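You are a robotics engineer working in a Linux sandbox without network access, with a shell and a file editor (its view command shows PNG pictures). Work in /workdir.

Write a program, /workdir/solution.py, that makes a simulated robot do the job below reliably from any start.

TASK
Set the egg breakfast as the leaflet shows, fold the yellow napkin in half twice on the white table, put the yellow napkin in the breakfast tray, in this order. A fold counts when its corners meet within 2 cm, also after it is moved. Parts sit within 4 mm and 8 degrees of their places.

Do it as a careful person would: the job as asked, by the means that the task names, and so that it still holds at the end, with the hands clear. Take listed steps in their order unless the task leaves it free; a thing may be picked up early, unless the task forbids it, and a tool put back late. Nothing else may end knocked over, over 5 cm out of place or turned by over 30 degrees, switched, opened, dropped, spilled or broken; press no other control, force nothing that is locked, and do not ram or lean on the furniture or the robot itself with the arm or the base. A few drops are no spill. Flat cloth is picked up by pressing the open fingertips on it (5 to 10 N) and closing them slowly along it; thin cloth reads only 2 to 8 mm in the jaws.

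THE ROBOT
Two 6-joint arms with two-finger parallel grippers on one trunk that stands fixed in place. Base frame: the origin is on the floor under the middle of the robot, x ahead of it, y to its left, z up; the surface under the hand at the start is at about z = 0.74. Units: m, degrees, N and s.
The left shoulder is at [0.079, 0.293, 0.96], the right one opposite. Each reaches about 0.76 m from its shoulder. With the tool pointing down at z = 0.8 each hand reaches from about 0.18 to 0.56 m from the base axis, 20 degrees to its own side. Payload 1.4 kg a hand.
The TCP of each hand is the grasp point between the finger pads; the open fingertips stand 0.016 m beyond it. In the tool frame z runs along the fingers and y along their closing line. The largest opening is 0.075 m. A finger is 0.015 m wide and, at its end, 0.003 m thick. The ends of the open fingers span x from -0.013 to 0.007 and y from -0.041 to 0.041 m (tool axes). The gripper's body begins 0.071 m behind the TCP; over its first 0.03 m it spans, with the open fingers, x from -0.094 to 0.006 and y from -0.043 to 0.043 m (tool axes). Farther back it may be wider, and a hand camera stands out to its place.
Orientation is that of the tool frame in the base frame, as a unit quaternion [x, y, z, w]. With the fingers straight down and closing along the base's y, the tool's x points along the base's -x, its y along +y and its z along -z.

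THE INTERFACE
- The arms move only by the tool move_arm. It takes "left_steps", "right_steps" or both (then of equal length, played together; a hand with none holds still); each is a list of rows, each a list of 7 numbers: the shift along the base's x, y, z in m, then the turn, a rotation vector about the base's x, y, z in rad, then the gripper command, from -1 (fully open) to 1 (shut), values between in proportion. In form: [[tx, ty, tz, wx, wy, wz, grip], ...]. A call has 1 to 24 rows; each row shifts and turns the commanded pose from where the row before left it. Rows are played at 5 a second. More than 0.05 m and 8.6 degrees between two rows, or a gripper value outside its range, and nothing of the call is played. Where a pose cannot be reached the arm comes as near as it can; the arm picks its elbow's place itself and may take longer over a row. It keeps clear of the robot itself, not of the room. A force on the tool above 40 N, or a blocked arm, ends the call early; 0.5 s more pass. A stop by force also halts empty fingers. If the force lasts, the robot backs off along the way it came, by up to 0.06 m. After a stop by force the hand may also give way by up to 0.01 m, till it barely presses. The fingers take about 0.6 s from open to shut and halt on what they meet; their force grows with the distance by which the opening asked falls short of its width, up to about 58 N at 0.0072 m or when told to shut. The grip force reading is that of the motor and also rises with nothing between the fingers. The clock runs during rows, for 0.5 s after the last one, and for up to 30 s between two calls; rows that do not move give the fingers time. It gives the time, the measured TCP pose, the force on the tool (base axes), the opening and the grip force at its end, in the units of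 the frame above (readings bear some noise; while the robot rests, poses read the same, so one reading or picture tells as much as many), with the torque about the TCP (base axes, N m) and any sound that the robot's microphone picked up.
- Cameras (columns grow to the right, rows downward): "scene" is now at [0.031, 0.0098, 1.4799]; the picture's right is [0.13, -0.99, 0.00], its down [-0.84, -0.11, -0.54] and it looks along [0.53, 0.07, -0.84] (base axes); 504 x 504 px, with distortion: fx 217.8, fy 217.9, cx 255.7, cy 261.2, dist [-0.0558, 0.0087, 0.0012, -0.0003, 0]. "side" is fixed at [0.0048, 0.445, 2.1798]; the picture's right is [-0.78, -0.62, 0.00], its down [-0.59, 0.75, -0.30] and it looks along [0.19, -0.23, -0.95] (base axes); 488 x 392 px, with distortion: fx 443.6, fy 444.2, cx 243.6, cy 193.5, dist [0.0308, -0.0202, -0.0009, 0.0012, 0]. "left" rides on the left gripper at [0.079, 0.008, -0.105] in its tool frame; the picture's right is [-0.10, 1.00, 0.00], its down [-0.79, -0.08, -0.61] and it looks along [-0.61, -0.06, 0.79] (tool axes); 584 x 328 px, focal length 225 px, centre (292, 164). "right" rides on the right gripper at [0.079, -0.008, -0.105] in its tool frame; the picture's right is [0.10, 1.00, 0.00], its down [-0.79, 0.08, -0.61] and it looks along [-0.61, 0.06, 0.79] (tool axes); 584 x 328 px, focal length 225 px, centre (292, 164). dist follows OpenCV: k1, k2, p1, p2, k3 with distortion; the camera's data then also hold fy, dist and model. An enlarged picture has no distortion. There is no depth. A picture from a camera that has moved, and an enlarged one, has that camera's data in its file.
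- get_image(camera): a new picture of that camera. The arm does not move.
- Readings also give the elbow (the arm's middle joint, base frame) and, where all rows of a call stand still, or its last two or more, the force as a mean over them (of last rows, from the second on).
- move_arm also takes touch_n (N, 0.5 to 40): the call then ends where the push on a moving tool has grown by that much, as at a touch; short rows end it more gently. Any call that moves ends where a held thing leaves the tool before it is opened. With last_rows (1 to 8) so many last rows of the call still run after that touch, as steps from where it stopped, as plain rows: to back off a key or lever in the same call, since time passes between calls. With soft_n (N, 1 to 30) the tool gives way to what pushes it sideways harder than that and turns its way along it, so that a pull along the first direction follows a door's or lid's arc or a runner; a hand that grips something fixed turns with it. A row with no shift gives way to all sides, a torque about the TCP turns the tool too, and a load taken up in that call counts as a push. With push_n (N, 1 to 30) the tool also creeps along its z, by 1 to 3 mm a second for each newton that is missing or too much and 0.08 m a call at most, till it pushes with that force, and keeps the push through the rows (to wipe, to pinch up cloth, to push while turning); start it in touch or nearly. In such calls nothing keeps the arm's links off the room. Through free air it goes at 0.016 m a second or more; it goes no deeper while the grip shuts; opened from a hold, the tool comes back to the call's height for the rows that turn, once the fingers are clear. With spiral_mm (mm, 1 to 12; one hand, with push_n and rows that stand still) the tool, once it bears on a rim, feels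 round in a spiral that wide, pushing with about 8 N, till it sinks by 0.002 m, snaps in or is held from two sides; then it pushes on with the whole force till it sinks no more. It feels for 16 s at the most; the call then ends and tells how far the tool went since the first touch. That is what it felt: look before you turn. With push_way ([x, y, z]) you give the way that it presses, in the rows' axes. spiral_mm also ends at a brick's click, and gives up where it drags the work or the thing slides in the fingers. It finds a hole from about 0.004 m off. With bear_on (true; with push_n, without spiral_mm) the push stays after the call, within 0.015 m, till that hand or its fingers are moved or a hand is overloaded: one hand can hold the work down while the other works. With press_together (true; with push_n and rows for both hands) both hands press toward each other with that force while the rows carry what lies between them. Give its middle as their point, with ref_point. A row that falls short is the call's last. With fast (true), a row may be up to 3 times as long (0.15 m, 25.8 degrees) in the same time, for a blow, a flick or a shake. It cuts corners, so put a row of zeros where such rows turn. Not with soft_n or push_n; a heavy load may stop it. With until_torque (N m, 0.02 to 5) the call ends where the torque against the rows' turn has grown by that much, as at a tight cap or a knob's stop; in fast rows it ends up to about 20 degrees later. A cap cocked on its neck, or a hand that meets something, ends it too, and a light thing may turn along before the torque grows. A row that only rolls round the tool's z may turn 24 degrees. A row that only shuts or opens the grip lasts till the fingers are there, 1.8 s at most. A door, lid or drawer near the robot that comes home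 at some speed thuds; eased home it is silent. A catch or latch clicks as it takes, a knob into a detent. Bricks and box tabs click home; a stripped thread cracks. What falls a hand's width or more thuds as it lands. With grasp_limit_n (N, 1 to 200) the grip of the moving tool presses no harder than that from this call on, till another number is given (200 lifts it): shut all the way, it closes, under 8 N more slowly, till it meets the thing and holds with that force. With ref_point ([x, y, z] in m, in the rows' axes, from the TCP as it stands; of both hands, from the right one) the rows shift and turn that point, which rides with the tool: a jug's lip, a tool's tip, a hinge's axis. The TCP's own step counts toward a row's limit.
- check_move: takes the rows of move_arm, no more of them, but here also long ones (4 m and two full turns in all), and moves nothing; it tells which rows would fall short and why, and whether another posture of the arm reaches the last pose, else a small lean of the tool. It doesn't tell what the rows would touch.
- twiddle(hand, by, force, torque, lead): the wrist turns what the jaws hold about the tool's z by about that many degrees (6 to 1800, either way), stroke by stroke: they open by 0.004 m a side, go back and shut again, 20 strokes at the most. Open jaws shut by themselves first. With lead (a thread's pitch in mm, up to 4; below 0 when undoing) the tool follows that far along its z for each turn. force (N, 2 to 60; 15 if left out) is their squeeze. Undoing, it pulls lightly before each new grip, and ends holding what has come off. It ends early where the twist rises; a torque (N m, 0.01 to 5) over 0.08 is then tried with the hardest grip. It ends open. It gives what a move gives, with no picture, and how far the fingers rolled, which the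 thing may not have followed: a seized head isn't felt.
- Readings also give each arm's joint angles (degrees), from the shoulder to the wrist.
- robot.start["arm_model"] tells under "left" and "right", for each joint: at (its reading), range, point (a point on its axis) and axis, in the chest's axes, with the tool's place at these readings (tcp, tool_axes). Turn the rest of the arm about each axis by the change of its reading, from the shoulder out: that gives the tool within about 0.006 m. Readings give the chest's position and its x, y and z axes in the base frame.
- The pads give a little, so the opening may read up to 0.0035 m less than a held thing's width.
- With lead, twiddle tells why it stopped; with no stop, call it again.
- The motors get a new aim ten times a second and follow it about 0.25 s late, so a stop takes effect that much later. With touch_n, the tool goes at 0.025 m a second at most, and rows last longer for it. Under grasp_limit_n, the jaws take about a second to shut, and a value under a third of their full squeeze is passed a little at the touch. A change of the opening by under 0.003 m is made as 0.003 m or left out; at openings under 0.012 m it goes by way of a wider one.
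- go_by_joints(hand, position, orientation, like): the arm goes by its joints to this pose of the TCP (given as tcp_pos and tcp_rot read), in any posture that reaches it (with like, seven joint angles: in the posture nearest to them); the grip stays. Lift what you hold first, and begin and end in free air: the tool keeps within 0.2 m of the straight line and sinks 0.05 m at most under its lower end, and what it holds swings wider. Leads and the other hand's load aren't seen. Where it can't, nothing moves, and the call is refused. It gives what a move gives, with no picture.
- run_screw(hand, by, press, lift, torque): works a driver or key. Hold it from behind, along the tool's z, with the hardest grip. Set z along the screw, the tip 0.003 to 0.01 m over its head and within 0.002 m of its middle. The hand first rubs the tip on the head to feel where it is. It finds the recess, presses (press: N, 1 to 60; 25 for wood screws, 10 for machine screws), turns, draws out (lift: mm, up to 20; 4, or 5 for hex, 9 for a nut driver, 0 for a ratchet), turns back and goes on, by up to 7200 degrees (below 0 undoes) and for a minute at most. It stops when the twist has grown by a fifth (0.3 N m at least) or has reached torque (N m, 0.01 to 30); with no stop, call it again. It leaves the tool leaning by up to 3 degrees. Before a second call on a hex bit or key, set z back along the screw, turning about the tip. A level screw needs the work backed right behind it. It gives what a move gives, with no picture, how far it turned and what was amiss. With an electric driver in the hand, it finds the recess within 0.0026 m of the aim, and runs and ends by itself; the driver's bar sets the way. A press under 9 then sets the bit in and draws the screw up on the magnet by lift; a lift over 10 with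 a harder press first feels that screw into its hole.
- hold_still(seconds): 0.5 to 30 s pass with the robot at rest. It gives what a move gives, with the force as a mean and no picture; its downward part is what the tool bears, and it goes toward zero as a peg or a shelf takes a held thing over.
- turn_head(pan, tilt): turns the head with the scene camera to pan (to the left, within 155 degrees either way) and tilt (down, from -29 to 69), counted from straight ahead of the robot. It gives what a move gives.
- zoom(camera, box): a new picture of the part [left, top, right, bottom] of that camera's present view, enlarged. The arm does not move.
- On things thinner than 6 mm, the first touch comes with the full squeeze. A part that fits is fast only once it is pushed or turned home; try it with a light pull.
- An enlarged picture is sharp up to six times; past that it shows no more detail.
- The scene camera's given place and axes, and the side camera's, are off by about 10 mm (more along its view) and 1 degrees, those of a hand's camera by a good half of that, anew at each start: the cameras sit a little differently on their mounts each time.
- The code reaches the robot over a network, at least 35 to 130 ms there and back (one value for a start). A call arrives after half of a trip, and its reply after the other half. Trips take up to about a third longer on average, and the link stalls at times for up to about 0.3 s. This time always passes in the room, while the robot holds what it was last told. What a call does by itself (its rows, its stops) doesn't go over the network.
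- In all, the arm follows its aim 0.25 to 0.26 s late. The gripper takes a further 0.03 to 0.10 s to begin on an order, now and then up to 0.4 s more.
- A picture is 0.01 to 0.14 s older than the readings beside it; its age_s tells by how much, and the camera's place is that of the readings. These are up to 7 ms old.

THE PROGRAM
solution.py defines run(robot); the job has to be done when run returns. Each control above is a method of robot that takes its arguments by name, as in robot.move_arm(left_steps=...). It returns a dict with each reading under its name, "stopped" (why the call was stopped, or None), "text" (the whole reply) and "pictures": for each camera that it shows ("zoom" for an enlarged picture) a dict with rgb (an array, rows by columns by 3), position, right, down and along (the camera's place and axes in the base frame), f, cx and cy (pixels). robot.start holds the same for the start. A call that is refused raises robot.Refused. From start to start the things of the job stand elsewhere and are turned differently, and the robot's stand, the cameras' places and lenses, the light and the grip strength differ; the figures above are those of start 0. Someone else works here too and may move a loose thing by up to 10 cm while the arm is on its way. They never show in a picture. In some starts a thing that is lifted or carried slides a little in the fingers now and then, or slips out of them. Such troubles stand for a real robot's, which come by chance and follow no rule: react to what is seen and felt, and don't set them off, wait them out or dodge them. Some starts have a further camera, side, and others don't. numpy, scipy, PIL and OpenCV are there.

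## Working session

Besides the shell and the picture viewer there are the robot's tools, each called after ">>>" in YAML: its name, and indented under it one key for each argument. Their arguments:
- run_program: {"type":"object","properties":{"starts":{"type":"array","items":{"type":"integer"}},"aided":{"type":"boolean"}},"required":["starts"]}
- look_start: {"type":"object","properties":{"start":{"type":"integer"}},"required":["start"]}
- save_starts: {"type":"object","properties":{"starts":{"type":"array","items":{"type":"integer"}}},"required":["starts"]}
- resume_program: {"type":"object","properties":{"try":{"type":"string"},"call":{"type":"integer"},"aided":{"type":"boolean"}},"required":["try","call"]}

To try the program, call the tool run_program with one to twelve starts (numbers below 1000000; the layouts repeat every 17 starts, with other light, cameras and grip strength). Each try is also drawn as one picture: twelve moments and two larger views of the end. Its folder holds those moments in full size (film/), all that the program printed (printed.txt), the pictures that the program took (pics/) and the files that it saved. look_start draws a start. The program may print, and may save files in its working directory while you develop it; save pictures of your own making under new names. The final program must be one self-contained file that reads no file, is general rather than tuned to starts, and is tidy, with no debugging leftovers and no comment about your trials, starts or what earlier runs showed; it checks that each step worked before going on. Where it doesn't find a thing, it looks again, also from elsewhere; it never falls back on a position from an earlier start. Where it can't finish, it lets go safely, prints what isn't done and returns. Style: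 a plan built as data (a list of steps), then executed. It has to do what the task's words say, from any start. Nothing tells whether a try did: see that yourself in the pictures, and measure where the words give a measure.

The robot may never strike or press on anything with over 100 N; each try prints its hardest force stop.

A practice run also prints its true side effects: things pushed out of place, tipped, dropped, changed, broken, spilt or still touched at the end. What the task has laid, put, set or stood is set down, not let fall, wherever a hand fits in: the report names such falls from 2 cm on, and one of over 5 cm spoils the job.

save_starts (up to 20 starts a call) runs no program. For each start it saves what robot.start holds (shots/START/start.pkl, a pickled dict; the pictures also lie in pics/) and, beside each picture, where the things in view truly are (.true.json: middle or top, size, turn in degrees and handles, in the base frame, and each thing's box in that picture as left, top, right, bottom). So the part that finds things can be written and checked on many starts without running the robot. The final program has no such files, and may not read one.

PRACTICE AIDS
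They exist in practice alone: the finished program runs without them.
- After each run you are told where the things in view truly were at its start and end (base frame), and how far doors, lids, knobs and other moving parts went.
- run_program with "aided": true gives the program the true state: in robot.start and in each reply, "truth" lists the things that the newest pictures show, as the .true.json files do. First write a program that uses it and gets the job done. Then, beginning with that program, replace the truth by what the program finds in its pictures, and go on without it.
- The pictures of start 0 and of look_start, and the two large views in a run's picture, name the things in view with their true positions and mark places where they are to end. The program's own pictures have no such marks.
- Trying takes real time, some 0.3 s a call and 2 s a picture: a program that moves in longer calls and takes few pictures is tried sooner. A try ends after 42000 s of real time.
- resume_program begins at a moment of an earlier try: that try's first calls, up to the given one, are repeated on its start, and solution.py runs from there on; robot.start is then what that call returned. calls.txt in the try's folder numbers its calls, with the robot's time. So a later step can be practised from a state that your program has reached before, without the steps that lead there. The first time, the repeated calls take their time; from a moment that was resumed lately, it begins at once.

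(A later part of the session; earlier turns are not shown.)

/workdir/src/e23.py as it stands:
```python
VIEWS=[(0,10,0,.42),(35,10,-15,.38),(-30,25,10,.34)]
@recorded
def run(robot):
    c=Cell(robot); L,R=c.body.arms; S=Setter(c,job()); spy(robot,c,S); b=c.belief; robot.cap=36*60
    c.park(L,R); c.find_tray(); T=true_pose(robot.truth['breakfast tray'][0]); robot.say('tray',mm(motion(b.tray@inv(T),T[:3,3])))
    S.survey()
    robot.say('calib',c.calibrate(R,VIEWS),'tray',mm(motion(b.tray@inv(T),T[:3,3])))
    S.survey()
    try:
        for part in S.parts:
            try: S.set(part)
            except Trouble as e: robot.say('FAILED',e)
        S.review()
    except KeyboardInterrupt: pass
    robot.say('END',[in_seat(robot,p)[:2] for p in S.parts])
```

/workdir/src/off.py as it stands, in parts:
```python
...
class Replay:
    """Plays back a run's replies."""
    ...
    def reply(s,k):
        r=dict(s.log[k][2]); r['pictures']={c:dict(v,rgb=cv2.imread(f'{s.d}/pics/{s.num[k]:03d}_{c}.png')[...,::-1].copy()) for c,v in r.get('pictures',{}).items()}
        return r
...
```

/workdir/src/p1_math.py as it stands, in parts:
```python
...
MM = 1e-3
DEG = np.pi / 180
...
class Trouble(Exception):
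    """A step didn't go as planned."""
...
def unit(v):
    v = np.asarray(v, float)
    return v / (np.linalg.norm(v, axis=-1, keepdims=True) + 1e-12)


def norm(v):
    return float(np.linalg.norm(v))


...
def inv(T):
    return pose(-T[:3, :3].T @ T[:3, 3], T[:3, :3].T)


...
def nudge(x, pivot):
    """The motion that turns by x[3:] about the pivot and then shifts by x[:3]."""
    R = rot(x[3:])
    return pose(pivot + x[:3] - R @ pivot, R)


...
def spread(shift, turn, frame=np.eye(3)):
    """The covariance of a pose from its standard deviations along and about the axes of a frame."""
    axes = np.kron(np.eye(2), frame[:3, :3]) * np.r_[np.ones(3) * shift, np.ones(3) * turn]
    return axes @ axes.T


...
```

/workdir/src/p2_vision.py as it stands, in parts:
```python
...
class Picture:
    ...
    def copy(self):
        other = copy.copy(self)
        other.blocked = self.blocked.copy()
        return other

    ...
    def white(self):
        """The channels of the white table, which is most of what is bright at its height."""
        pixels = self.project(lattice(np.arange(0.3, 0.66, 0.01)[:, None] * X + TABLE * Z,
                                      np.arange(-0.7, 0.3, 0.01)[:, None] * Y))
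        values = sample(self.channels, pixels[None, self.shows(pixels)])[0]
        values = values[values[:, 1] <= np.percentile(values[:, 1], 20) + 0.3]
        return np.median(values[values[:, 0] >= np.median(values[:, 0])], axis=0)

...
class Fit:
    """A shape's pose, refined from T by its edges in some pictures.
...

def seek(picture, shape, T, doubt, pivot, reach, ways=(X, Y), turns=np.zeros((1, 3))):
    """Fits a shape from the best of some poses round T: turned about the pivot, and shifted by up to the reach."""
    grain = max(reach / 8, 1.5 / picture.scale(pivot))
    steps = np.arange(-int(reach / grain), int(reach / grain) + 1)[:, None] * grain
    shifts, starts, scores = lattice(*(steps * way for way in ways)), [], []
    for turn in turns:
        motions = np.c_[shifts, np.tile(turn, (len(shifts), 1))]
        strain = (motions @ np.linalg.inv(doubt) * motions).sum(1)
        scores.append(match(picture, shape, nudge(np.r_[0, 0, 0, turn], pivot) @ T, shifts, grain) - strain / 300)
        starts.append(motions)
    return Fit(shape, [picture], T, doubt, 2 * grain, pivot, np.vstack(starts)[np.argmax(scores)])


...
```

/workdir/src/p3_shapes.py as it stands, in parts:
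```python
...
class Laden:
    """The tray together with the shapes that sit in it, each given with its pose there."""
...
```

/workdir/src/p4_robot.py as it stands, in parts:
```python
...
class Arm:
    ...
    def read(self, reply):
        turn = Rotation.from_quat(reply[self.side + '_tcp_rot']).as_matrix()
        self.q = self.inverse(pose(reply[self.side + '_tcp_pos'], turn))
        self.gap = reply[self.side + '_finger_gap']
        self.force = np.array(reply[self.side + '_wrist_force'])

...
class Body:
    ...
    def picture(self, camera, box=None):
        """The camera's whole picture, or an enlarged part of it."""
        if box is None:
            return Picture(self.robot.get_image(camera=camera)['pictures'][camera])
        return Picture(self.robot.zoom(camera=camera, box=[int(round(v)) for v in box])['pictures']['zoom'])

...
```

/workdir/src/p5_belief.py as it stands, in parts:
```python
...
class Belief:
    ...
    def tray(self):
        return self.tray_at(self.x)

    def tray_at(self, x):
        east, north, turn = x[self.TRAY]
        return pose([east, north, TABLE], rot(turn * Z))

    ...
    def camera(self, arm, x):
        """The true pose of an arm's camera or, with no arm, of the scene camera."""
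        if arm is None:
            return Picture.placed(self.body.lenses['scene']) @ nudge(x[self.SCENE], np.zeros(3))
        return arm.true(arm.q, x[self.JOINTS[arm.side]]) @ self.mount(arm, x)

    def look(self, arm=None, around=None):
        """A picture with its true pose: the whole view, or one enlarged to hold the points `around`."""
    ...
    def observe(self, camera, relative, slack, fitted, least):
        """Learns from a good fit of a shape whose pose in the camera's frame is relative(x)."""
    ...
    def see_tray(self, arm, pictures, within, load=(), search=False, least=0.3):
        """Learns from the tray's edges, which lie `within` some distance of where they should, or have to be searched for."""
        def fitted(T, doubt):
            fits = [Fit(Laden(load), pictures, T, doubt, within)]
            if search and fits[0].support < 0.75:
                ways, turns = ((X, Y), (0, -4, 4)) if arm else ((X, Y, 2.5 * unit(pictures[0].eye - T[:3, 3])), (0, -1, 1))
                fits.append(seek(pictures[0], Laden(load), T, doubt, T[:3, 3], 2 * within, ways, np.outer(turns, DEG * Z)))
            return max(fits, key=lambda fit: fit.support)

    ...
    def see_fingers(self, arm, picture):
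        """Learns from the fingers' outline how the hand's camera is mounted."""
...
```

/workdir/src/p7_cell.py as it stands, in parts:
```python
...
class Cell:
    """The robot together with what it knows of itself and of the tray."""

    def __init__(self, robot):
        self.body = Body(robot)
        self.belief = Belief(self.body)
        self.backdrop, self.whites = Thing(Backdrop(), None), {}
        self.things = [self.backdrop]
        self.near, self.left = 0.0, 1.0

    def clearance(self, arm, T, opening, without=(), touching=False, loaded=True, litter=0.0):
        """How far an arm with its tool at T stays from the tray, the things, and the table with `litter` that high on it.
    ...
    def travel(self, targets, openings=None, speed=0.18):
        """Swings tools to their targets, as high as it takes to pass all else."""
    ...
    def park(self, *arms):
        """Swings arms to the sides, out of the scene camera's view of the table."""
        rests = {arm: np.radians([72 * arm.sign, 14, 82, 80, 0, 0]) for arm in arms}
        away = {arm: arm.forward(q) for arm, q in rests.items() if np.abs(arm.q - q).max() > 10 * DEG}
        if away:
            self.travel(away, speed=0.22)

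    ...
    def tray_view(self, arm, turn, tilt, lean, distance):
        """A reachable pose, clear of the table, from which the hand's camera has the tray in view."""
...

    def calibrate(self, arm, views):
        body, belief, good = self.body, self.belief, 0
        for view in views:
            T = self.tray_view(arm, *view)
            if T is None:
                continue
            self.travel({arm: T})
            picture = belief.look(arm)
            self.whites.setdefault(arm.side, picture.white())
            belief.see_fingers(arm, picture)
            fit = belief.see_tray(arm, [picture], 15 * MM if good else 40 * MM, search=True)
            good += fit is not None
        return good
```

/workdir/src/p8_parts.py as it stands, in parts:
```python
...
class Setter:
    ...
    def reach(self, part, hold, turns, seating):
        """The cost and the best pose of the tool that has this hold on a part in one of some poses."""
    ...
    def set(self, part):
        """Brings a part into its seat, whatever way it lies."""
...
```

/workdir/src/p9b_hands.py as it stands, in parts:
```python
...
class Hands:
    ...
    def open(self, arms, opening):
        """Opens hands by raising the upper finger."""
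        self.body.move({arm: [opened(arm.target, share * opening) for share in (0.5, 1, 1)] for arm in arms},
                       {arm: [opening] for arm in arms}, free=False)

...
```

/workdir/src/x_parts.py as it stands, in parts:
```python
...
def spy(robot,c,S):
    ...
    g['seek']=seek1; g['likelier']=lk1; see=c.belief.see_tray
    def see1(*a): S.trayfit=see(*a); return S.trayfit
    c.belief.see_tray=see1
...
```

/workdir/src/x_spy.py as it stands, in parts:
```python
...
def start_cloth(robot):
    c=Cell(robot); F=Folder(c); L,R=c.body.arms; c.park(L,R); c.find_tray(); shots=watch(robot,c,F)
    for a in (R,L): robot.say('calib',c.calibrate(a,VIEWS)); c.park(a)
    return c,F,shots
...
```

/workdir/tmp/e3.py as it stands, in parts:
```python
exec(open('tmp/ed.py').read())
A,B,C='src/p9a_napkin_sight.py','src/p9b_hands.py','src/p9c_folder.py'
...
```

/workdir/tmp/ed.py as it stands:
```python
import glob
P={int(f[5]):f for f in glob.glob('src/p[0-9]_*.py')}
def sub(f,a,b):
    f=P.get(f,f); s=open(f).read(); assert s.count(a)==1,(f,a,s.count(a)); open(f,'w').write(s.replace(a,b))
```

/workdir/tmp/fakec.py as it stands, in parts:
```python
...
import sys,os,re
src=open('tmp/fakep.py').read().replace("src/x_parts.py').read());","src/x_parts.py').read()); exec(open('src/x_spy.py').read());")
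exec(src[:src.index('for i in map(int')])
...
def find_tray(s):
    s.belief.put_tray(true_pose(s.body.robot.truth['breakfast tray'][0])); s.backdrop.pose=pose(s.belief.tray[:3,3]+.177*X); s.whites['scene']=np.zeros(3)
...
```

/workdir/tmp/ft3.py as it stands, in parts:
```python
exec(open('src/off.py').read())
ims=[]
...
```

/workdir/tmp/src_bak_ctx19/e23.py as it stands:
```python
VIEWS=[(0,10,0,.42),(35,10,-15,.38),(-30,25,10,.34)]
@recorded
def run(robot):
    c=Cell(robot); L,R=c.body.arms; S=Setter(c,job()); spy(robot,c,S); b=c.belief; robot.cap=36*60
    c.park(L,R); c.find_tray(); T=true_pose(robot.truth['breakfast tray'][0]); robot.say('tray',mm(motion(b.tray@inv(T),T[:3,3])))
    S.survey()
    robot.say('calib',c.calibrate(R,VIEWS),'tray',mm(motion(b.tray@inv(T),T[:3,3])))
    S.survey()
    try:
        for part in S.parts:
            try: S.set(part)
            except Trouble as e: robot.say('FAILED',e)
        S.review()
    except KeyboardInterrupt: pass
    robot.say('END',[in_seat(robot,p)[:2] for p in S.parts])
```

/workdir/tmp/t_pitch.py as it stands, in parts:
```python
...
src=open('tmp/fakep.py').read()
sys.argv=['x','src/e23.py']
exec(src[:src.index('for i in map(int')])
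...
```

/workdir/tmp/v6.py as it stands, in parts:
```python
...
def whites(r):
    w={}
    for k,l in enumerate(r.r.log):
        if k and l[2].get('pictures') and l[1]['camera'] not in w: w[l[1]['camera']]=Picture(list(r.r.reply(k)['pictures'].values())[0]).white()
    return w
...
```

```bash
cd /workdir && cat > tmp/t_cal2.py <<'E'
exec(open('src/off.py').read())
VIEWS=[(0,10,0,.42),(35,10,-15,.38),(-30,25,10,.34)]
for d in sys.argv[1:]:
    r=Replay('runs/'+d); 
    # keep only the pictures and readings; skip moves
    c=Cell(r); L,R=c.body.arms; c.park(L,R); c.find_tray(); b=c.belief; print(d)
    st=b.see_tray; sk=seek
    def seek(*a,**k):
        f=sk(*a,**k); print('    seek',type(a[1]).__name__,round(f.support,2),f.count,round(f.strain),mm(f.x[:3]),(f.x[3:]/DEG).round(1)); return f
    mm=lambda v:(np.asarray(v)*1e3).round()
    for k,l in enumerate(r.log[:22]):
        if l[0]=='get_image' and l[1]['camera']!='scene':
            arm=L if l[1]['camera']=='left' else R
            prev=r.reply(k-1); 
            for a in (L,R): a.read(prev)
            r.k=k-1; p=b.look(arm); b.see_fingers(arm,p); good=getattr(arm,'good',0)
            f=b.see_tray(arm,[p],15*MM if good else 40*MM,search=True); arm.good=good+(f is not None)
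            print('  ',arm.side,f and (round(f.support,2),f.count,round(f.strain),mm(f.x[:3]),(f.x[3:]/DEG).round(1)),(arm.errors[:6]/DEG).round(1))
    seek=sk
E
python3 tmp/t_cal2.py 031_start184 028_start133 031_start183
```

```text
031_start184
    seek Fingers 0.92 64.91919233564164 2 [-3. -4.  3.] [-0.3 -0.3  0.1]
   right (0.82, 125.53815111198448, 2, array([-13.,  -5.,  -7.]), array([-0.8,  1.2, -0.7])) [-0.1 -0.1 -0.  -1.4 -0.  -0.8]
    seek Fingers 0.92 64.91600104923249 0 [ 0. -0. -0.] [-0. -0.  0.]
    seek Laden 0.72 209.76686119822384 0 [-0.  0.  1.] [-0.4 -0.3 -0.1]
   right (0.72, 209.76686119822384, 0, array([-0.,  0.,  1.]), array([-0.4, -0.3, -0.1])) [-0.1 -0.1 -0.  -1.4  0.4 -0.8]
    seek Fingers 0.93 64.92999867136896 0 [ 0. -0.  0.] [-0.  0.  0.]
    seek Laden 0.74 146.9417014936392 7 [-0. -2.  4.] [ 0.7  0.5 -0.3]
   right (0.74, 146.9417014936392, 7, array([-0., -2.,  4.]), array([ 0.7,  0.5, -0.3])) [-0.2 -0.3 -0.1 -1.   0.1 -1.3]
    seek Fingers 0.85 67.75346778156117 7 [-8. 12. 10.] [ 0.4 -0.3 -0.1]
    seek Laden 0.26 163.13765187104357 2 [ 5. 11. -0.] [ 1.4 -0.6  0.4]
   left None [-0. -0. -0. -0.  0.  0.]
    seek Fingers 0.85 67.77720885366567 0 [-0.  0.  0.] [-0.  0.  0.]
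    seek Laden 0.23 178.42903086399684 10 [22. 17. -0.] [ 3.  -2.8 -0.5]
   left None [-0. -0. -0. -0.  0.  0.]
    seek Fingers 0.81 67.77528420715927 0 [ 0.  0. -0.] [-0. -0.  0.]
    seek Laden 0.25 189.62784010029614 1 [ 1. -6.  5.] [-0.  -1.3 -1.9]
   left None [-0. -0. -0. -0.  0.  0.]
028_start133
    seek Fingers 0.91 66.79490562761802 10 [ -0. -14.   8.] [ 0.  -0.3 -0.4]
   right (0.8, 135.23912840225861, 8, array([10., 15., -6.]), array([0.2, 1.6, 0.9])) [ 0.2 -0.2 -0.2 -0.4 -1.   0.3]
    seek Fingers 0.91 66.82556883507905 0 [ 0. -0.  0.] [ 0. -0. -0.]
   right (0.76, 219.23664958006185, 1, array([1., 2., 1.]), array([-0.3, -0.2, -0.1])) [ 0.2 -0.2 -0.2 -0.6 -0.7  0.2]
    seek Fingers 0.91 66.8313701269884 0 [ 0. -0.  0.] [ 0. -0. -0.]
    seek Laden 0.74 162.4830197338273 3 [-0. -0.  2.] [ 0.5  0.5 -0.1]
   right (0.74, 162.50056551924328, 3, array([-0., -0.,  2.]), array([ 0.5,  0.5, -0.1])) [ 0.1 -0.3 -0.2 -0.5 -0.8 -0.2]
    seek Fingers 0.86 60.36617088672812 2 [ 2. -7. -3.] [ 0.1 -0.3 -0.2]
    seek Laden 0.31 135.87530306987418 9 [  9. -26.  23.] [-3.5 -4.1  0.1]
   left (0.31, 135.87530306987418, 9, array([  9., -26.,  23.]), array([-3.5, -4.1,  0.1])) [ 0.2  0.3  0.3  4.  -0.4  0.2]
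    seek Fingers 0.88 60.35869375580622 0 [ 0. -0.  0.] [-0. -0. -0.]
    seek Laden 0.27 183.0043636074797 3 [3. 2. 1.] [-0.3 -0.5 -0.1]
   left None [ 0.2  0.3  0.3  4.  -0.4  0.2]
    seek Fingers 0.83 60.359620648780044 0 [ 0. -0.  0.] [ 0. -0. -0.]
    seek Laden 0.46 184.25009638220934 69 [  4. -22.   6.] [-1.2  0.3 -0. ]
   left None [ 0.2  0.3  0.3  4.  -0.4  0.2]
031_start183
    seek Fingers 0.91 63.71649791231032 1 [-3.  1.  0.] [-0.4 -0.1  0.2]
   right (0.79, 132.57055697419113, 5, array([ 3., 24.,  0.]), array([ 2.5,  0. , -1.1])) [ 0.2  0.  -0.1  1.2 -1.9 -1.5]
    seek Fingers 0.91 63.74018434589122 0 [-0. -0. -0.] [-0. -0.  0.]
    seek Laden 0.75 211.15215529246348 1 [-0.  2.  1.] [-0.1 -0.1 -0.1]
   right (0.75, 211.15215529246348, 1, array([-0.,  2.,  1.]), array([-0.1, -0.1, -0.1])) [ 0.2 -0.  -0.   1.2 -1.7 -1.6]
    seek Fingers 0.92 63.75646197219599 0 [-0. -0.  0.] [-0.  0.  0.]
    seek Laden 0.71 148.71566981046607 3 [-1.  1.  1.] [ 0.   0.5 -0.3]
   right (0.71, 147.46357541153645, 3, array([-1.,  1.,  1.]), array([ 0. ,  0.5, -0.3])) [ 0.1 -0.1 -0.   1.2 -1.5 -2. ]
    seek Fingers 0.88 62.88698274722678 1 [ 1.  2. -0.] [ 0.2 -0.1 -0. ]
   left (0.91, 126.92915388531824, 6, array([ 6.,  4., -4.]), array([ 1.1, -0.7,  3.4])) [ 0.1 -0.2  0.   0.1 -1.2  2.9]
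    seek Fingers 0.92 62.90818409944282 0 [ 0. -0.  0.] [ 0. -0. -0.]
    seek Laden 0.75 124.07818161409858 5 [ 4. -0. -1.] [0.3 0.9 0.1]
   left (0.75, 124.07818161409858, 5, array([ 4., -0., -1.]), array([0.3, 0.9, 0.1])) [-0.2 -0.3  0.1 -0.3 -1.   2.7]
    seek Fingers 0.87 62.905332173572155 0 [-0. -0. -0.] [ 0. -0. -0.]
    seek Laden 0.64 168.3055137995534 5 [-0. -2.  3.] [-0.7 -0.5  0.1]
   left (0.65, 169.88057974931036, 5, array([-0., -1.,  3.]), array([-0.8, -0.4,  0.1])) [-0.1 -0.2  0.1  0.  -0.9  3. ]
```

```bash
cd /workdir && grep -n "^def match" -A22 src/p2_vision.py; cat > tmp/t_cal3.py <<'E'
exec(open('src/off.py').read())
mm=lambda v:(np.asarray(v)*1e3).round()
for d in sys.argv[1:]:
    r=Replay('runs/'+d); c=Cell(r); L,R=c.body.arms; c.park(L,R); c.find_tray(); b=c.belief; print(d)
    for k,l in enumerate(r.log[:22]):
        if l[0]=='get_image' and l[1]['camera']!='scene':
            arm=L if l[1]['camera']=='left' else R
            for a in (L,R): a.read(r.reply(k-1))
            r.k=k-1; p=b.look(arm); b.see_fingers(arm,p); good=getattr(arm,'good',0)
            if arm is R: f=b.see_tray(arm,[p],15*MM if good else 40*MM,search=True); arm.good=good+1; continue
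            def fitted(T,doubt):
                print('   sd',mm(np.sqrt(np.diag(doubt))[:3]),(np.sqrt(np.diag(doubt))[3:]/DEG).round(1)); fs=[]
                for turn in (0,-4,4,-8,8,-12,12):
                    t=time.time(); f=seek(p,Laden(()),T,doubt,T[:3,3],.11,(X,Y),np.outer([turn],DEG*Z)); fs.append(f)
                    print('    ',turn,round(f.support,2),round(f.strain),mm(f.x[:3]),(f.x[3:]/DEG).round(1),round(time.time()-t,2))
                return max(fs,key=lambda f:f.support)
            f=b.observe(p.pose,lambda x:inv(b.camera(arm,x))@b.tray_at(x),spread(1.8*MM,.3*DEG),fitted,.5)
            print('  ',arm.side,f and round(f.support,2),(arm.errors[:6]/DEG).round(1))
            if f: break
E
python3 tmp/t_cal3.py 031_start184 028_start133
```

```text
224:def match(picture, shape, T, shifts, grain, sides=1):
225-    """How far a picture bears out a shape's outline at T, for each of some shifts that lie a grain apart.
226-
227-    The outline is divided into `sides` by its direction, and the weakest of them count most.
228-    """
229-    right, down = picture.slopes(0.55 * grain * picture.scale(T[:3, 3]))
230-    score, seen, whole = np.zeros((len(shifts), sides)), np.zeros((len(shifts), sides)), np.full(sides, 1e-9)
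231-    for edges, detector in shape.edges(apply(inv(T), picture.eye), picture.f):
232-        edges = edges[::1 + len(edges) // 48]
233-        if len(edges):
234-            points = apply(T, edges[:, :3])
235-            step = picture.project(points + edges[:, 3:] @ T[:3, :3].T) - picture.project(points)
236-            side = (np.arctan2(step[:, 1], step[:, 0]) / (2 * np.pi) * sides % sides).astype(int) % sides
237-            weight = np.linalg.norm(step, axis=1)[:, None] * np.eye(sides)[side]
238-            cos, sin = unit(step).T[..., None].astype(np.float32)
239-            pixels = picture.project(points + shifts[:, None])
240-            dx, dy, shown = sample(right, pixels), sample(down, pixels), picture.shows(pixels)
241-            across, along = detector(cos * dy - sin * dx), any_edge(cos * dx + sin * dy)
242-            score += (shown * across / (across + 6 * along + 0.5)) @ weight
243-            seen, whole = seen + shown @ weight, whole + weight.sum(0)
244-    shares = np.sqrt(whole) / np.sqrt(whole).sum()
245-    return 1 / (1 / (score / np.maximum(seen, (0.6 if sides == 1 else 0.9) * whole) + 0.1) @ shares) - 0.1
246-
031_start184
   sd [12. 15.  8.] [1.8 1.8 3.1]
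     0 0.26 2 [ 5. 11. -0.] [ 1.4 -0.6  0.4] 0.08
     -4 0.31 9 [  5. -27.  23.] [-3.7 -3.7  0. ] 0.07
     4 0.25 2 [ 5. 11.  1.] [ 1.2 -0.6  0.8] 0.07
     -8 0.5 16 [  6. -50.  25.] [-6.5 -3.4  0.6] 0.07
     8 0.23 1 [4. 9. 2.] [ 0.7 -0.7  1.5] 0.05
     -12 0.76 20 [  7. -54.  23.] [-5.8 -3.7  1. ] 0.07
     12 0.21 1 [ 5. -1.  3.] [-0.3 -1.   1.5] 0.08
   left 0.76 [-0.   0.   0.2  6.4  1.8  1.1]
028_start133
   sd [12. 15.  8.] [1.8 1.8 3.1]
     0 0.88 18 [ 10. -53.  26.] [-6.1 -4.1  1.4] 0.04
     -4 0.26 12 [ 12. -41.  26.] [-4.3 -4.9 -3.3] 0.02
     4 0.31 8 [  9. -26.  23.] [-3.4 -4.1  0.1] 0.04
     -8 0.88 18 [ 10. -53.  26.] [-6.1 -4.1  1.3] 0.04
     8 0.19 2 [9. 1. 6.] [-1.2 -0.4  3.9] 0.04
     -12 0.2 11 [ 11. -37.  24.] [-3.1 -5.  -4.6] 0.04
     12 0.18 1 [ 8. -5.  6.] [-1.2 -1.1  2.3] 0.04
   left 0.88 [-0.1  0.1  0.2  6.7  1.5  1.5]
```

```bash
cd /workdir && cp -r src tmp/src_bak_ctx20 && cat > tmp/e1.py <<'E'
exec(open('tmp/ed.py').read())
sub(2,'''def seek(picture, shape, T, doubt, pivot, reach, ways=(X, Y), turns=np.zeros((1, 3))):
    """Fits a shape from the best of some poses round T: turned about the pivot, and shifted by up to the reach."""
''','''def seek(picture, shape, T, doubt, pivot, reach, ways=(X, Y), turns=np.zeros((1, 3)), lead=np.zeros(6)):
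    """Fits a shape from the best of some poses round T: moved by the lead, turned about the pivot, and shifted by up to the reach."""
''')
sub(2,'''        motions = np.c_[shifts, np.tile(turn, (len(shifts), 1))]
''','''        motions = np.c_[shifts, np.tile(turn, (len(shifts), 1))] + lead
''')
sub(2,'''nudge(np.r_[0, 0, 0, turn], pivot) @ T, shifts, grain)''','''nudge(np.r_[0, 0, 0, turn] + lead, pivot) @ T, shifts, grain)''')
sub(5,'''            if search and fits[0].support < 0.75:
                ways, turns = ((X, Y), (0, -4, 4)) if arm else ((X, Y, 2.5 * unit(pictures[0].eye - T[:3, 3])), (0, -1, 1))
                fits.append(seek(pictures[0], Laden(load), T, doubt, T[:3, 3], 2 * within, ways, np.outer(turns, DEG * Z)))
''','''            ways, turns = ((X, Y), (0, -4, 4, -8, 8)) if arm else ((X, Y, 2.5 * unit(pictures[0].eye - T[:3, 3])), (0, -1, 1))
            main = np.linalg.eigh(doubt[:3, :3])[1][:, -1]
            for share, enough in ((0, 0.75), (1.5, 0.6), (-1.5, 0.6), (3, 0.6), (-3, 0.6)):
                if search and max(fit.support for fit in fits) < enough:
                    lead = share * doubt[:, :3] @ main / np.sqrt(main @ doubt[:3, :3] @ main)
                    fits.append(seek(pictures[0], Laden(load), T, doubt, T[:3, 3], 2 * within, ways, np.outer(turns, DEG * Z), lead))
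''')
E
python3 tmp/e1.py; grep -n "see_tray" src/p*.py | cut -c1-200
cat > tmp/t_cal4.py <<'E'
exec(open('src/off.py').read())
import copy
rng=np.random.default_rng(1); ok=n=0
for d in sys.argv[1:]:
    r=Replay('runs/'+d); c=Cell(r); L,R=c.body.arms; c.park(L,R); c.find_tray(); b=c.belief; seen=set()
    for k,l in enumerate(r.log[:22]):
        if l[0]=='get_image' and l[1]['camera']!='scene' and l[1]['camera'] not in seen:
            arm=L if l[1]['camera']=='left' else R; seen.add(arm.side)
            for a in (L,R): a.read(r.reply(k-1))
            r.k=k-1; p=b.look(arm); b.see_fingers(arm,p); x0,P0=b.x.copy(),b.P.copy(); J=b.JOINTS[arm.side]
            f=b.see_tray(arm,[p],40*MM,search=True,least=.55); x1,P1=b.x.copy(),b.P.copy(); out=[]
            for _ in range(7):
                e=rng.normal(size=3); e=e/norm(e)*3.2*np.array([2.5,1.6,3]); b.x,b.P=x0.copy(),P0.copy(); b.x[J][3:6]=x1[J][3:6]+e*DEG; arm.errors=b.x[J].copy(); p.pose=b.camera(arm,b.x)
                t=time.time(); g=b.see_tray(arm,[p],40*MM,search=True,least=.55); n+=1; good=g is not None and g.support>f.support-.1; ok+=good
                out.append(('' if good else f'FAIL{e.round(0)}{g and round(g.support,2)}')+f'{time.time()-t:.1f}')
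            print(d,arm.side,round(f.support,2),(x1[J][3:6]/DEG).round(1),*out); b.x,b.P=x1,P1; arm.errors=b.x[J].copy()
print(ok,n)
E
timeout 560 python3 tmp/t_cal4.py 031_start184 028_start133 031_start171 031_start172 031_start175 031_start179 031_start180 031_start186
```

```text
src/p5_belief.py:93:    def see_tray(self, arm, pictures, within, load=(), search=False, least=0.3):
src/p7_cell.py:94:            if belief.see_tray(None, [picture], 8 * MM, search=True, least=0.5):
src/p7_cell.py:125:            fit = belief.see_tray(arm, [picture], 15 * MM if good else 40 * MM, search=True)
src/p8_parts.py:79:    def see_tray(self, arm, pictures, within):
src/p8_parts.py:82:        fit = self.belief.see_tray(arm, [self.veiled(picture) for picture in pictures], within, load)
src/p8_parts.py:97:            if self.see_tray(None, [picture], 12 * MM):
src/p8_parts.py:185:            if self.see_tray(self.arm, [whole, picture], within):
031_start184 right 0.82 [-1.4 -0.  -0.8] 0.1 0.0 0.0 0.1 0.1 0.2 0.1
031_start184 left 0.78 [6.2 1.6 1.3] 0.1 0.2 0.0 FAIL[ 7. -2. -1.]None0.3 FAIL[7. 1. 3.]None0.3 0.1 0.1
028_start133 right 0.8 [-0.4 -1.   0.3] 0.1 0.0 0.1 0.1 0.0 0.1 0.0
028_start133 left 0.89 [6.3 1.2 1.7] 0.2 FAIL[ 1.  2. -9.]0.640.1 FAIL[ 2.  5. -2.]0.730.3 0.1 FAIL[ 4. -1. -8.]0.760.2 0.1 FAIL[ 1. -4. -6.]0.710.1
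031_start171 right 0.92 [ 1.5 -1.8 -0.9] 0.1 0.0 0.1 0.0 0.0 0.0 0.0
031_start171 left 0.92 [ 1.5  0.  -0.9] 0.0 0.1 0.0 0.0 0.1 0.1 0.0
031_start172 right 0.83 [-1.9 -1.3  2.6] 0.1 FAIL[-5. -2.  6.]0.690.1 0.1 0.1 0.0 0.3 0.0
031_start172 left 0.83 [-0.9 -0.5 -2.5] 0.1 FAIL[ 5. -2. -7.]0.710.1 0.0 0.0 0.0 0.0 0.0
031_start175 right 0.76 [-2.3  0.2 -3.2] FAIL[-8. -1. -1.]0.650.6 0.0 FAIL[-7.  2. -3.]0.650.1 FAIL[-5.  2.  7.]0.650.1 0.1 0.1 0.1
031_start175 left 0.95 [-1.2 -0.3 -0.8] 0.0 0.0 0.1 0.0 0.0 0.1 0.0
031_start179 right 0.86 [ 1.1  0.3 -1. ] 0.1 0.1 0.1 0.1 0.1 0.1 0.1
031_start179 left 0.91 [2.  1.  3.2] FAIL[ 2. -1. -9.]0.750.0 FAIL[ 2.  1. -9.]0.760.0 FAIL[ 4. -2. -7.]0.560.3 0.1 0.1 0.1 FAIL[ 5. -4. -1.]0.660.1
031_start180 right 0.89 [ 2.6 -0.5 -3.9] 0.1 0.1 0.1 0.1 0.1 0.1 0.1
031_start180 left 0.88 [1.5 0.5 0.2] FAIL[ 8. -1. -2.]None0.2 FAIL[ 3. -0. -9.]None0.2 FAIL[ 4.  4. -4.]0.760.0 0.0 FAIL[ 4.  1. -8.]0.60.2 0.3 FAIL[6. 1. 6.]0.750.1
031_start186 right 0.93 [0.4 1.5 0.4] 0.1 FAIL[ 3.  5. -2.]0.830.0 0.1 FAIL[-7.  1. -4.]0.630.1 FAIL[8. 0. 2.]0.780.1 0.0 FAIL[-5. -4. -3.]0.660.1
031_start186 left 0.96 [ 0.5  0.3 -2.5] 0.0 0.1 0.1 FAIL[-1. -4. -6.]0.790.0 0.0 FAIL[7. 0. 4.]0.850.1 0.2
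86 112
```

```bash
cd /workdir && grep -n "^class Fit" -A48 src/p2_vision.py; sed -n 93,108p src/p5_belief.py
```

```text
187:class Fit:
188-    """A shape's pose, refined from T by its edges in some pictures.
189-
190-    The covariance is that of a motion about the pivot.  The search starts from the motion x, `within` so many
191-    metres of the model's edges.  support is the share of the visible model edges that the pictures bear out.
192-    """
193-
194-    def __init__(self, shape, pictures, T, covariance, within, pivot=None, x=np.zeros(6)):
195-        self.pivot = T[:3, 3] if pivot is None else pivot
196-        prior = np.linalg.inv(covariance)
197-        self.information, self.support, self.count = np.zeros((6, 6)), 0.0, 0
198-        scales = [p.scale(T[:3, 3]) for p in pictures]
199-        width = within / 2
200-        while True:
201-            widths = [max(width * scale, 1.2) for scale in scales]
202-            now = nudge(x, self.pivot) @ T
203-            sets = [(Edges(p, now, edges, detector, int(2.5 * w + 2)), w) for p, w in zip(pictures, widths)
204-                    for edges, detector in shape.edges(apply(inv(now), p.eye), p.f)]
205-            sets = [(edges, w) for edges, w in sets if edges.count]
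206-            if not sets:
207-                break
208-            start, pivot_now = x.copy(), self.pivot + x[:3]
209-            for _ in range(5):
210-                pulls = [(edges.pull(x - start, pivot_now, w), 1 / w ** 2) for edges, w in sets]
211-                self.information = sum(p[0] * weight for p, weight in pulls)
212-                drive = sum(p[1] * weight for p, weight in pulls)
213-                x = x + np.linalg.solve(self.information + prior, drive - prior @ x)
214-            self.count = sum(edges.share.sum() for edges, _ in sets)
215-            self.support = sum(p[2] for p, _ in pulls) / self.count
216-            if max(widths) <= 1.2:
217-                break
218-            width /= 2
219-        self.x, self.pose = x, nudge(x, self.pivot) @ T
220-        self.covariance = np.linalg.inv(self.information + prior)
221-        self.strain = float(x @ prior @ x)
222-
223-
224-def match(picture, shape, T, shifts, grain, sides=1):
225-    """How far a picture bears out a shape's outline at T, for each of some shifts that lie a grain apart.
226-
227-    The outline is divided into `sides` by its direction, and the weakest of them count most.
228-    """
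229-    right, down = picture.slopes(0.55 * grain * picture.scale(T[:3, 3]))
230-    score, seen, whole = np.zeros((len(shifts), sides)), np.zeros((len(shifts), sides)), np.full(sides, 1e-9)
231-    for edges, detector in shape.edges(apply(inv(T), picture.eye), picture.f):
232-        edges = edges[::1 + len(edges) // 48]
233-        if len(edges):
234-            points = apply(T, edges[:, :3])
235-            step = picture.project(points + edges[:, 3:] @ T[:3, :3].T) - picture.project(points)
    def see_tray(self, arm, pictures, within, load=(), search=False, least=0.3):
        """Learns from the tray's edges, which lie `within` some distance of where they should, or have to be searched for."""
        def fitted(T, doubt):
            fits = [Fit(Laden(load), pictures, T, doubt, within)]
            ways, turns = ((X, Y), (0, -4, 4, -8, 8)) if arm else ((X, Y, 2.5 * unit(pictures[0].eye - T[:3, 3])), (0, -1, 1))
            main = np.linalg.eigh(doubt[:3, :3])[1][:, -1]
            for share, enough in ((0, 0.75), (1.5, 0.6), (-1.5, 0.6), (3, 0.6), (-3, 0.6)):
                if search and max(fit.support for fit in fits) < enough:
                    lead = share * doubt[:, :3] @ main / np.sqrt(main @ doubt[:3, :3] @ main)
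                    fits.append(seek(pictures[0], Laden(load), T, doubt, T[:3, 3], 2 * within, ways, np.outer(turns, DEG * Z), lead))
            return max(fits, key=lambda fit: fit.support)

        slack = spread(1.8 * MM, 0.3 * DEG) if arm else spread(0.6 * MM, 0.15 * DEG)
        return self.observe(pictures[0].pose, lambda x: inv(self.camera(arm, x)) @ self.tray_at(x), slack, fitted, least)

    def see_fingers(self, arm, picture):
```

```bash
cd /workdir && cat > tmp/e1.py <<'E'
exec(open('tmp/ed.py').read())
sub(5,'''            fits = [Fit(Laden(load), pictures, T, doubt, within)]
''','''            fits = [Fit(shape, pictures, T, doubt, within)]
''')
sub(5,'''                    fits.append(seek(pictures[0], Laden(load), T, doubt, T[:3, 3], 2 * within, ways, np.outer(turns, DEG * Z), lead))
''','''                    found = seek(pictures[0], shape, T, doubt, T[:3, 3], 2 * within, ways, np.outer(turns, DEG * Z), lead)
                    fits += [found, Fit(shape, pictures, T, doubt, within / 2, x=found.x)]
''')
sub(5,'''        slack = spread(1.8 * MM, 0.3 * DEG) if arm else''','''        shape, slack = Laden(load), spread(1.8 * MM, 0.3 * DEG) if arm else''')
sub(7,'''    def calibrate(self, arm, views):
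        body, belief, good = self.body, self.belief, 0
        for view in views:
            T = self.tray_view(arm, *view)
            if T is None:
                continue
            self.travel({arm: T})
            picture = belief.look(arm)
            self.whites.setdefault(arm.side, picture.white())
            belief.see_fingers(arm, picture)
            fit = belief.see_tray(arm, [picture], 15 * MM if good else 40 * MM, search=True)
            good += fit is not None
        return good''','''    def calibrate(self, arm):
        """Learns the errors of an arm and of its camera from three good views of the tray."""
        belief, good = self.belief, 0
        for view in self.VIEWS:
            T = self.tray_view(arm, *view)
            if T is None or good == 3:
                continue
            self.travel({arm: T})
            picture = belief.look(arm)
            self.whites.setdefault(arm.side, picture.white())
            belief.see_fingers(arm, picture)
            good += belief.see_tray(arm, [picture], 15 * MM if good else 40 * MM, search=True, least=0.5) is not None
        self.park(arm)
        if not good:
            raise Trouble(f"the {arm.side} hand's camera cannot make out the tray")
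        return good''')
sub(7,'''    """The robot together with what it knows of itself and of the tray."""
''','''    """The robot together with what it knows of itself and of the tray."""
    VIEWS = [(0, 10, 0, 0.42), (35, 10, -15, 0.38), (-30, 25, 10, 0.34), (15, 18, 0, 0.33), (-15, 10, 5, 0.38), (0, 10, 0, 0.4)]
''')
sub('src/x_spy.py',"c.calibrate(a,VIEWS)); c.park(a)","c.calibrate(a))")
sub('src/e23.py',"c.calibrate(R,VIEWS)","c.calibrate(R)")
sub('src/x_parts.py',"def see1(*a): S.trayfit=see(*a)","def see1(*a,**k): S.trayfit=see(*a,**k)")
E
python3 tmp/e1.py; timeout 560 python3 tmp/t_cal4.py 031_start184 028_start133 031_start172 031_start175 031_start179 031_start180 031_start186
```

```text
031_start184 right 0.82 [-1.4 -0.  -0.8] 0.2 0.1 0.1 0.2 0.2 0.4 0.2
031_start184 left 0.78 [6.2 1.6 1.3] 0.1 0.3 0.1 FAIL[ 7. -2. -1.]None0.4 FAIL[7. 1. 3.]None0.4 0.2 0.2
028_start133 right 0.8 [-0.4 -1.   0.3] 0.1 0.1 0.1 0.2 0.1 0.2 0.1
028_start133 left 0.89 [6.3 1.2 1.7] 0.2 FAIL[ 1.  2. -9.]0.660.1 FAIL[ 2.  5. -2.]0.740.1 0.1 FAIL[ 4. -1. -8.]0.770.1 0.1 FAIL[ 1. -4. -6.]0.710.1
031_start172 right 0.83 [-1.9 -1.3  2.6] 0.1 0.0 0.3 0.0 0.0 0.0 0.1
031_start172 left 0.83 [-0.9 -0.5 -2.5] 0.1 FAIL[ 7. -0. -4.]0.720.1 0.0 0.0 0.1 FAIL[ 4. -2. -7.]0.720.1 0.0
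031_start175 right 0.76 [-2.3  0.2 -3.2] FAIL[-6.  2. -5.]0.660.2 0.2 FAIL[-6.  3. -3.]0.650.1 0.1 0.1 0.1 0.1
031_start175 left 0.95 [-1.2 -0.3 -0.8] 0.1 0.1 0.1 0.2 0.2 0.1 0.1
031_start179 right 0.86 [ 1.1  0.3 -1. ] 0.1 0.0 0.1 0.1 0.0 0.2 0.1
031_start179 left 0.91 [2.  1.  3.2] 0.1 FAIL[ 3. -5.  0.]0.810.2 0.1 0.1 FAIL[ 7. -2.  2.]0.760.1 0.0 FAIL[ 7. -2. -1.]0.670.2
031_start180 right 0.89 [ 2.6 -0.5 -3.9] 0.0 0.0 0.1 0.1 0.0 0.0 0.1
031_start180 left 0.88 [1.5 0.5 0.2] FAIL[ 2. -1. -9.]None0.4 FAIL[ 2.  1. -9.]0.60.4 FAIL[ 4. -2. -7.]None0.4 0.1 0.1 0.2 FAIL[ 5. -4. -1.]None0.4
031_start186 right 0.93 [0.4 1.5 0.4] 0.1 0.2 0.1 0.1 0.1 0.0 0.0
031_start186 left 0.96 [ 0.5  0.3 -2.5] FAIL[ 8. -1. -2.]0.810.1 FAIL[ 3. -0. -9.]0.830.0 FAIL[ 4.  4. -4.]0.840.0 0.0 FAIL[ 4.  1. -8.]0.830.0 0.2 0.1
77 98
```

```bash
cd /workdir && sed -n 178,190p src/p8_parts.py && cat > tmp/e1.py <<'E'
exec(open('tmp/ed.py').read())
sub(5,'''                    found = seek(pictures[0], shape, T, doubt, T[:3, 3], 2 * within, ways, np.outer(turns, DEG * Z), lead)
                    fits += [found, Fit(shape, pictures, T, doubt, within / 2, x=found.x)]
''','''                    fits.append(seek(pictures[0], shape, T, doubt, T[:3, 3], 2 * within, ways, np.outer(turns, DEG * Z), lead))
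''')
sub(5,'''        shape, slack = Laden(load), spread(1.8 * MM, 0.3 * DEG) if arm else spread(0.6 * MM, 0.15 * DEG)
''','''        shape = Laden(load)
        slack = (spread(1.8 * MM, 0.3 * DEG) if arm else spread(0.6 * MM, 0.15 * DEG)) * (8 if within > 30 * MM else 1)
''')
sub(7,'''            good += belief.see_tray(arm, [picture], 15 * MM if good else 40 * MM, search=True, least=0.5) is not None
''','''            if not good and belief.see_tray(arm, [picture], 40 * MM, search=True, least=0.5):
                picture.pose = belief.camera(arm, belief.x)
            good += belief.see_tray(arm, [picture], 15 * MM, search=True, least=0.5) is not None
''')
s=open('tmp/t_cal4.py').read()
s=s.replace("f=b.see_tray(arm,[p],40*MM,search=True,least=.55);","f=two(b,arm,p);").replace("g=b.see_tray(arm,[p],40*MM,search=True,least=.55);","g=two(b,arm,p);").replace("import copy","def two(b,arm,p):\n    if b.see_tray(arm,[p],40*MM,search=True,least=.5): p.pose=b.camera(arm,b.x)\n    return b.see_tray(arm,[p],15*MM,search=True,least=.5)")
open('tmp/t_cal4.py','w').write(s)
E
python3 tmp/e1.py; timeout 560 python3 tmp/t_cal4.py 031_start184 028_start133 031_start172 031_start175 031_start179 031_start180 031_start186
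```

```text
    def seat_view(self, part):
        """A close-up of a part and its seat's surroundings, and the correction that the tray gives to its pose."""
        floor = box(-0.022, 0.022, -0.022, 0.022) + self.site(part) * [1, 1, 0]
        whole, picture = self.belief.look(self.arm), self.close_up(np.vstack([part.surface, floor.repeat(5, 0)]), 12 * MM)
        before = picture.pose
        for within in (10 * MM, 30 * MM):
            if self.see_tray(self.arm, [whole, picture], within):
                return self.veiled(picture, part), picture.pose @ inv(before)
            self.belief.loosen_tray(5 * MM)
        raise Trouble('the tray is not where it was')

    def sight(self, part):
031_start184 right 0.81 [-1.3  0.1 -0.8] 0.2 0.2 0.2 0.2 0.1 0.3 0.1
031_start184 left 0.77 [6.2 1.6 1. ] 0.1 0.3 0.1 FAIL[ 7. -2. -1.]0.640.3 FAIL[7. 1. 3.]0.670.2 0.1 0.2
028_start133 right 0.8 [-0.4 -1.1  0.3] 0.2 0.1 0.2 0.2 0.1 0.2 0.1
028_start133 left 0.89 [6.4 1.3 1.5] 0.2 0.1 0.2 0.1 0.1 0.1 FAIL[ 1. -4. -6.]0.780.1
031_start172 right 0.84 [-1.7 -1.9  2.6] 0.1 0.1 0.3 0.1 0.1 0.1 0.1
031_start172 left 0.86 [-0.9 -0.7 -2.4] 0.1 FAIL[ 7. -0. -4.]0.760.2 0.1 0.2 0.3 0.1 0.1
031_start175 right 0.88 [-2.9 -0.6 -3.4] FAIL[-6.  2. -5.]0.660.2 FAIL[-5. -2.  6.]0.690.2 FAIL[-6.  3. -3.]0.650.2 FAIL[-5. -1. -7.]0.70.2 0.1 0.1 0.2
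031_start175 left 0.96 [-1.3  0.  -0.8] 0.1 0.1 0.1 0.1 0.1 0.1 0.1
031_start179 right 0.89 [ 1.4 -0.4 -1. ] 0.2 0.1 0.1 0.1 0.1 0.1 0.1
031_start179 left 0.94 [1.9 0.9 3.3] 0.1 0.1 0.1 0.1 FAIL[ 7. -2.  2.]0.820.1 0.1 FAIL[ 7. -2. -1.]0.80.1
031_start180 right 0.89 [ 2.6 -0.8 -3.9] 0.1 0.1 0.2 0.1 0.1 0.1 0.2
031_start180 left 0.91 [1.5 0.4 0.2] FAIL[ 2. -1. -9.]0.790.1 FAIL[ 2.  1. -9.]0.790.1 FAIL[ 4. -2. -7.]0.710.1 0.1 0.1 0.1 FAIL[ 5. -4. -1.]0.710.3
031_start186 right 0.92 [0.3 1.5 0.4] 0.1 0.1 0.1 0.1 0.1 0.1 0.1
031_start186 left 0.96 [ 0.5  0.3 -2.6] FAIL[ 8. -1. -2.]0.840.2 0.1 0.1 0.1 0.1 0.1 0.1
83 98
```

```bash
cd /workdir && grep -h -B1 -E "\] +(bring|free) [0-9]" runs/03[01]_start*/log.txt | grep stroke | sed 's/.*stroke //; s/ //g' | tr '\n' ' '; echo; grep -c "bring [0-9]" runs/031_start*/log.txt | sed 's/.*start//; s/.log.txt//' | tr '\n' ' '; for s in 171 176 183; do tail -1 runs/031_start$s/log.txt | cut -c1-100; done
```

```text
[505,333][70,14]did[62,16] [536,246][23,0]did[20,1] [544,294][32,8]did[28,8] [413,368][0,17]did[-1,18] [478,291][102,7]did[97,7] [485,184][71,41]did[71,41] [482,185][88,12]did[81,13] [528,204][48,15]did[45,16] [515,146][30,-3]did[26,-4] [549,340][30,14]did[27,11] [480,215][100,42]did[97,40] [504,164][49,-15]did[46,-13] [538,285][38,44]did[28,45] [533,200][24,-7]did[14,-3] [508,65][63,27]did[62,28] [488,304][70,23]did[65,22] [515,235][0,44]did[2,47] [545,293][33,7]did[32,7] [450,274][105,30]did[101,28] [428,408][12,20]did[9,18] [509,208][66,38]did[62,35] [540,166][22,-3]did[23,-4] [479,186][90,9]did[85,9] [545,339][33,14]did[33,12] [488,209][91,42]did[88,39] [511,153][40,-5]did[34,-5] [537,296][41,57]did[30,56] [562,266][18,-1]did[4,1] [539,266][17,-3]did[8,-1] [527,219][25,-10]did[16,-6] [501,204][17,-13]did[11,-9] [508,198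][13,-12]did[7,-7] [506,70][67,30]did[65,32] 
171:1 172:0 173:1 174:2 175:2 176:1 178:1 179:0 180:0 183:2 184:6 186:1 [198 t=347 r=2682] bed [[-96, -107, 0], [-96, -94, 11], [-101, -100, 4], [-86, -108, 6]]
[225 t=383 r=2942] bed [[-104, -97, 0], [-100, -96, 5], [-97, -97, 5], [-98, -101, 1]]
[207 t=369 r=2807] bed [[110, 90, 0], [91, 80, 7], [100, 91, 1], [108, 93, 0]]
```

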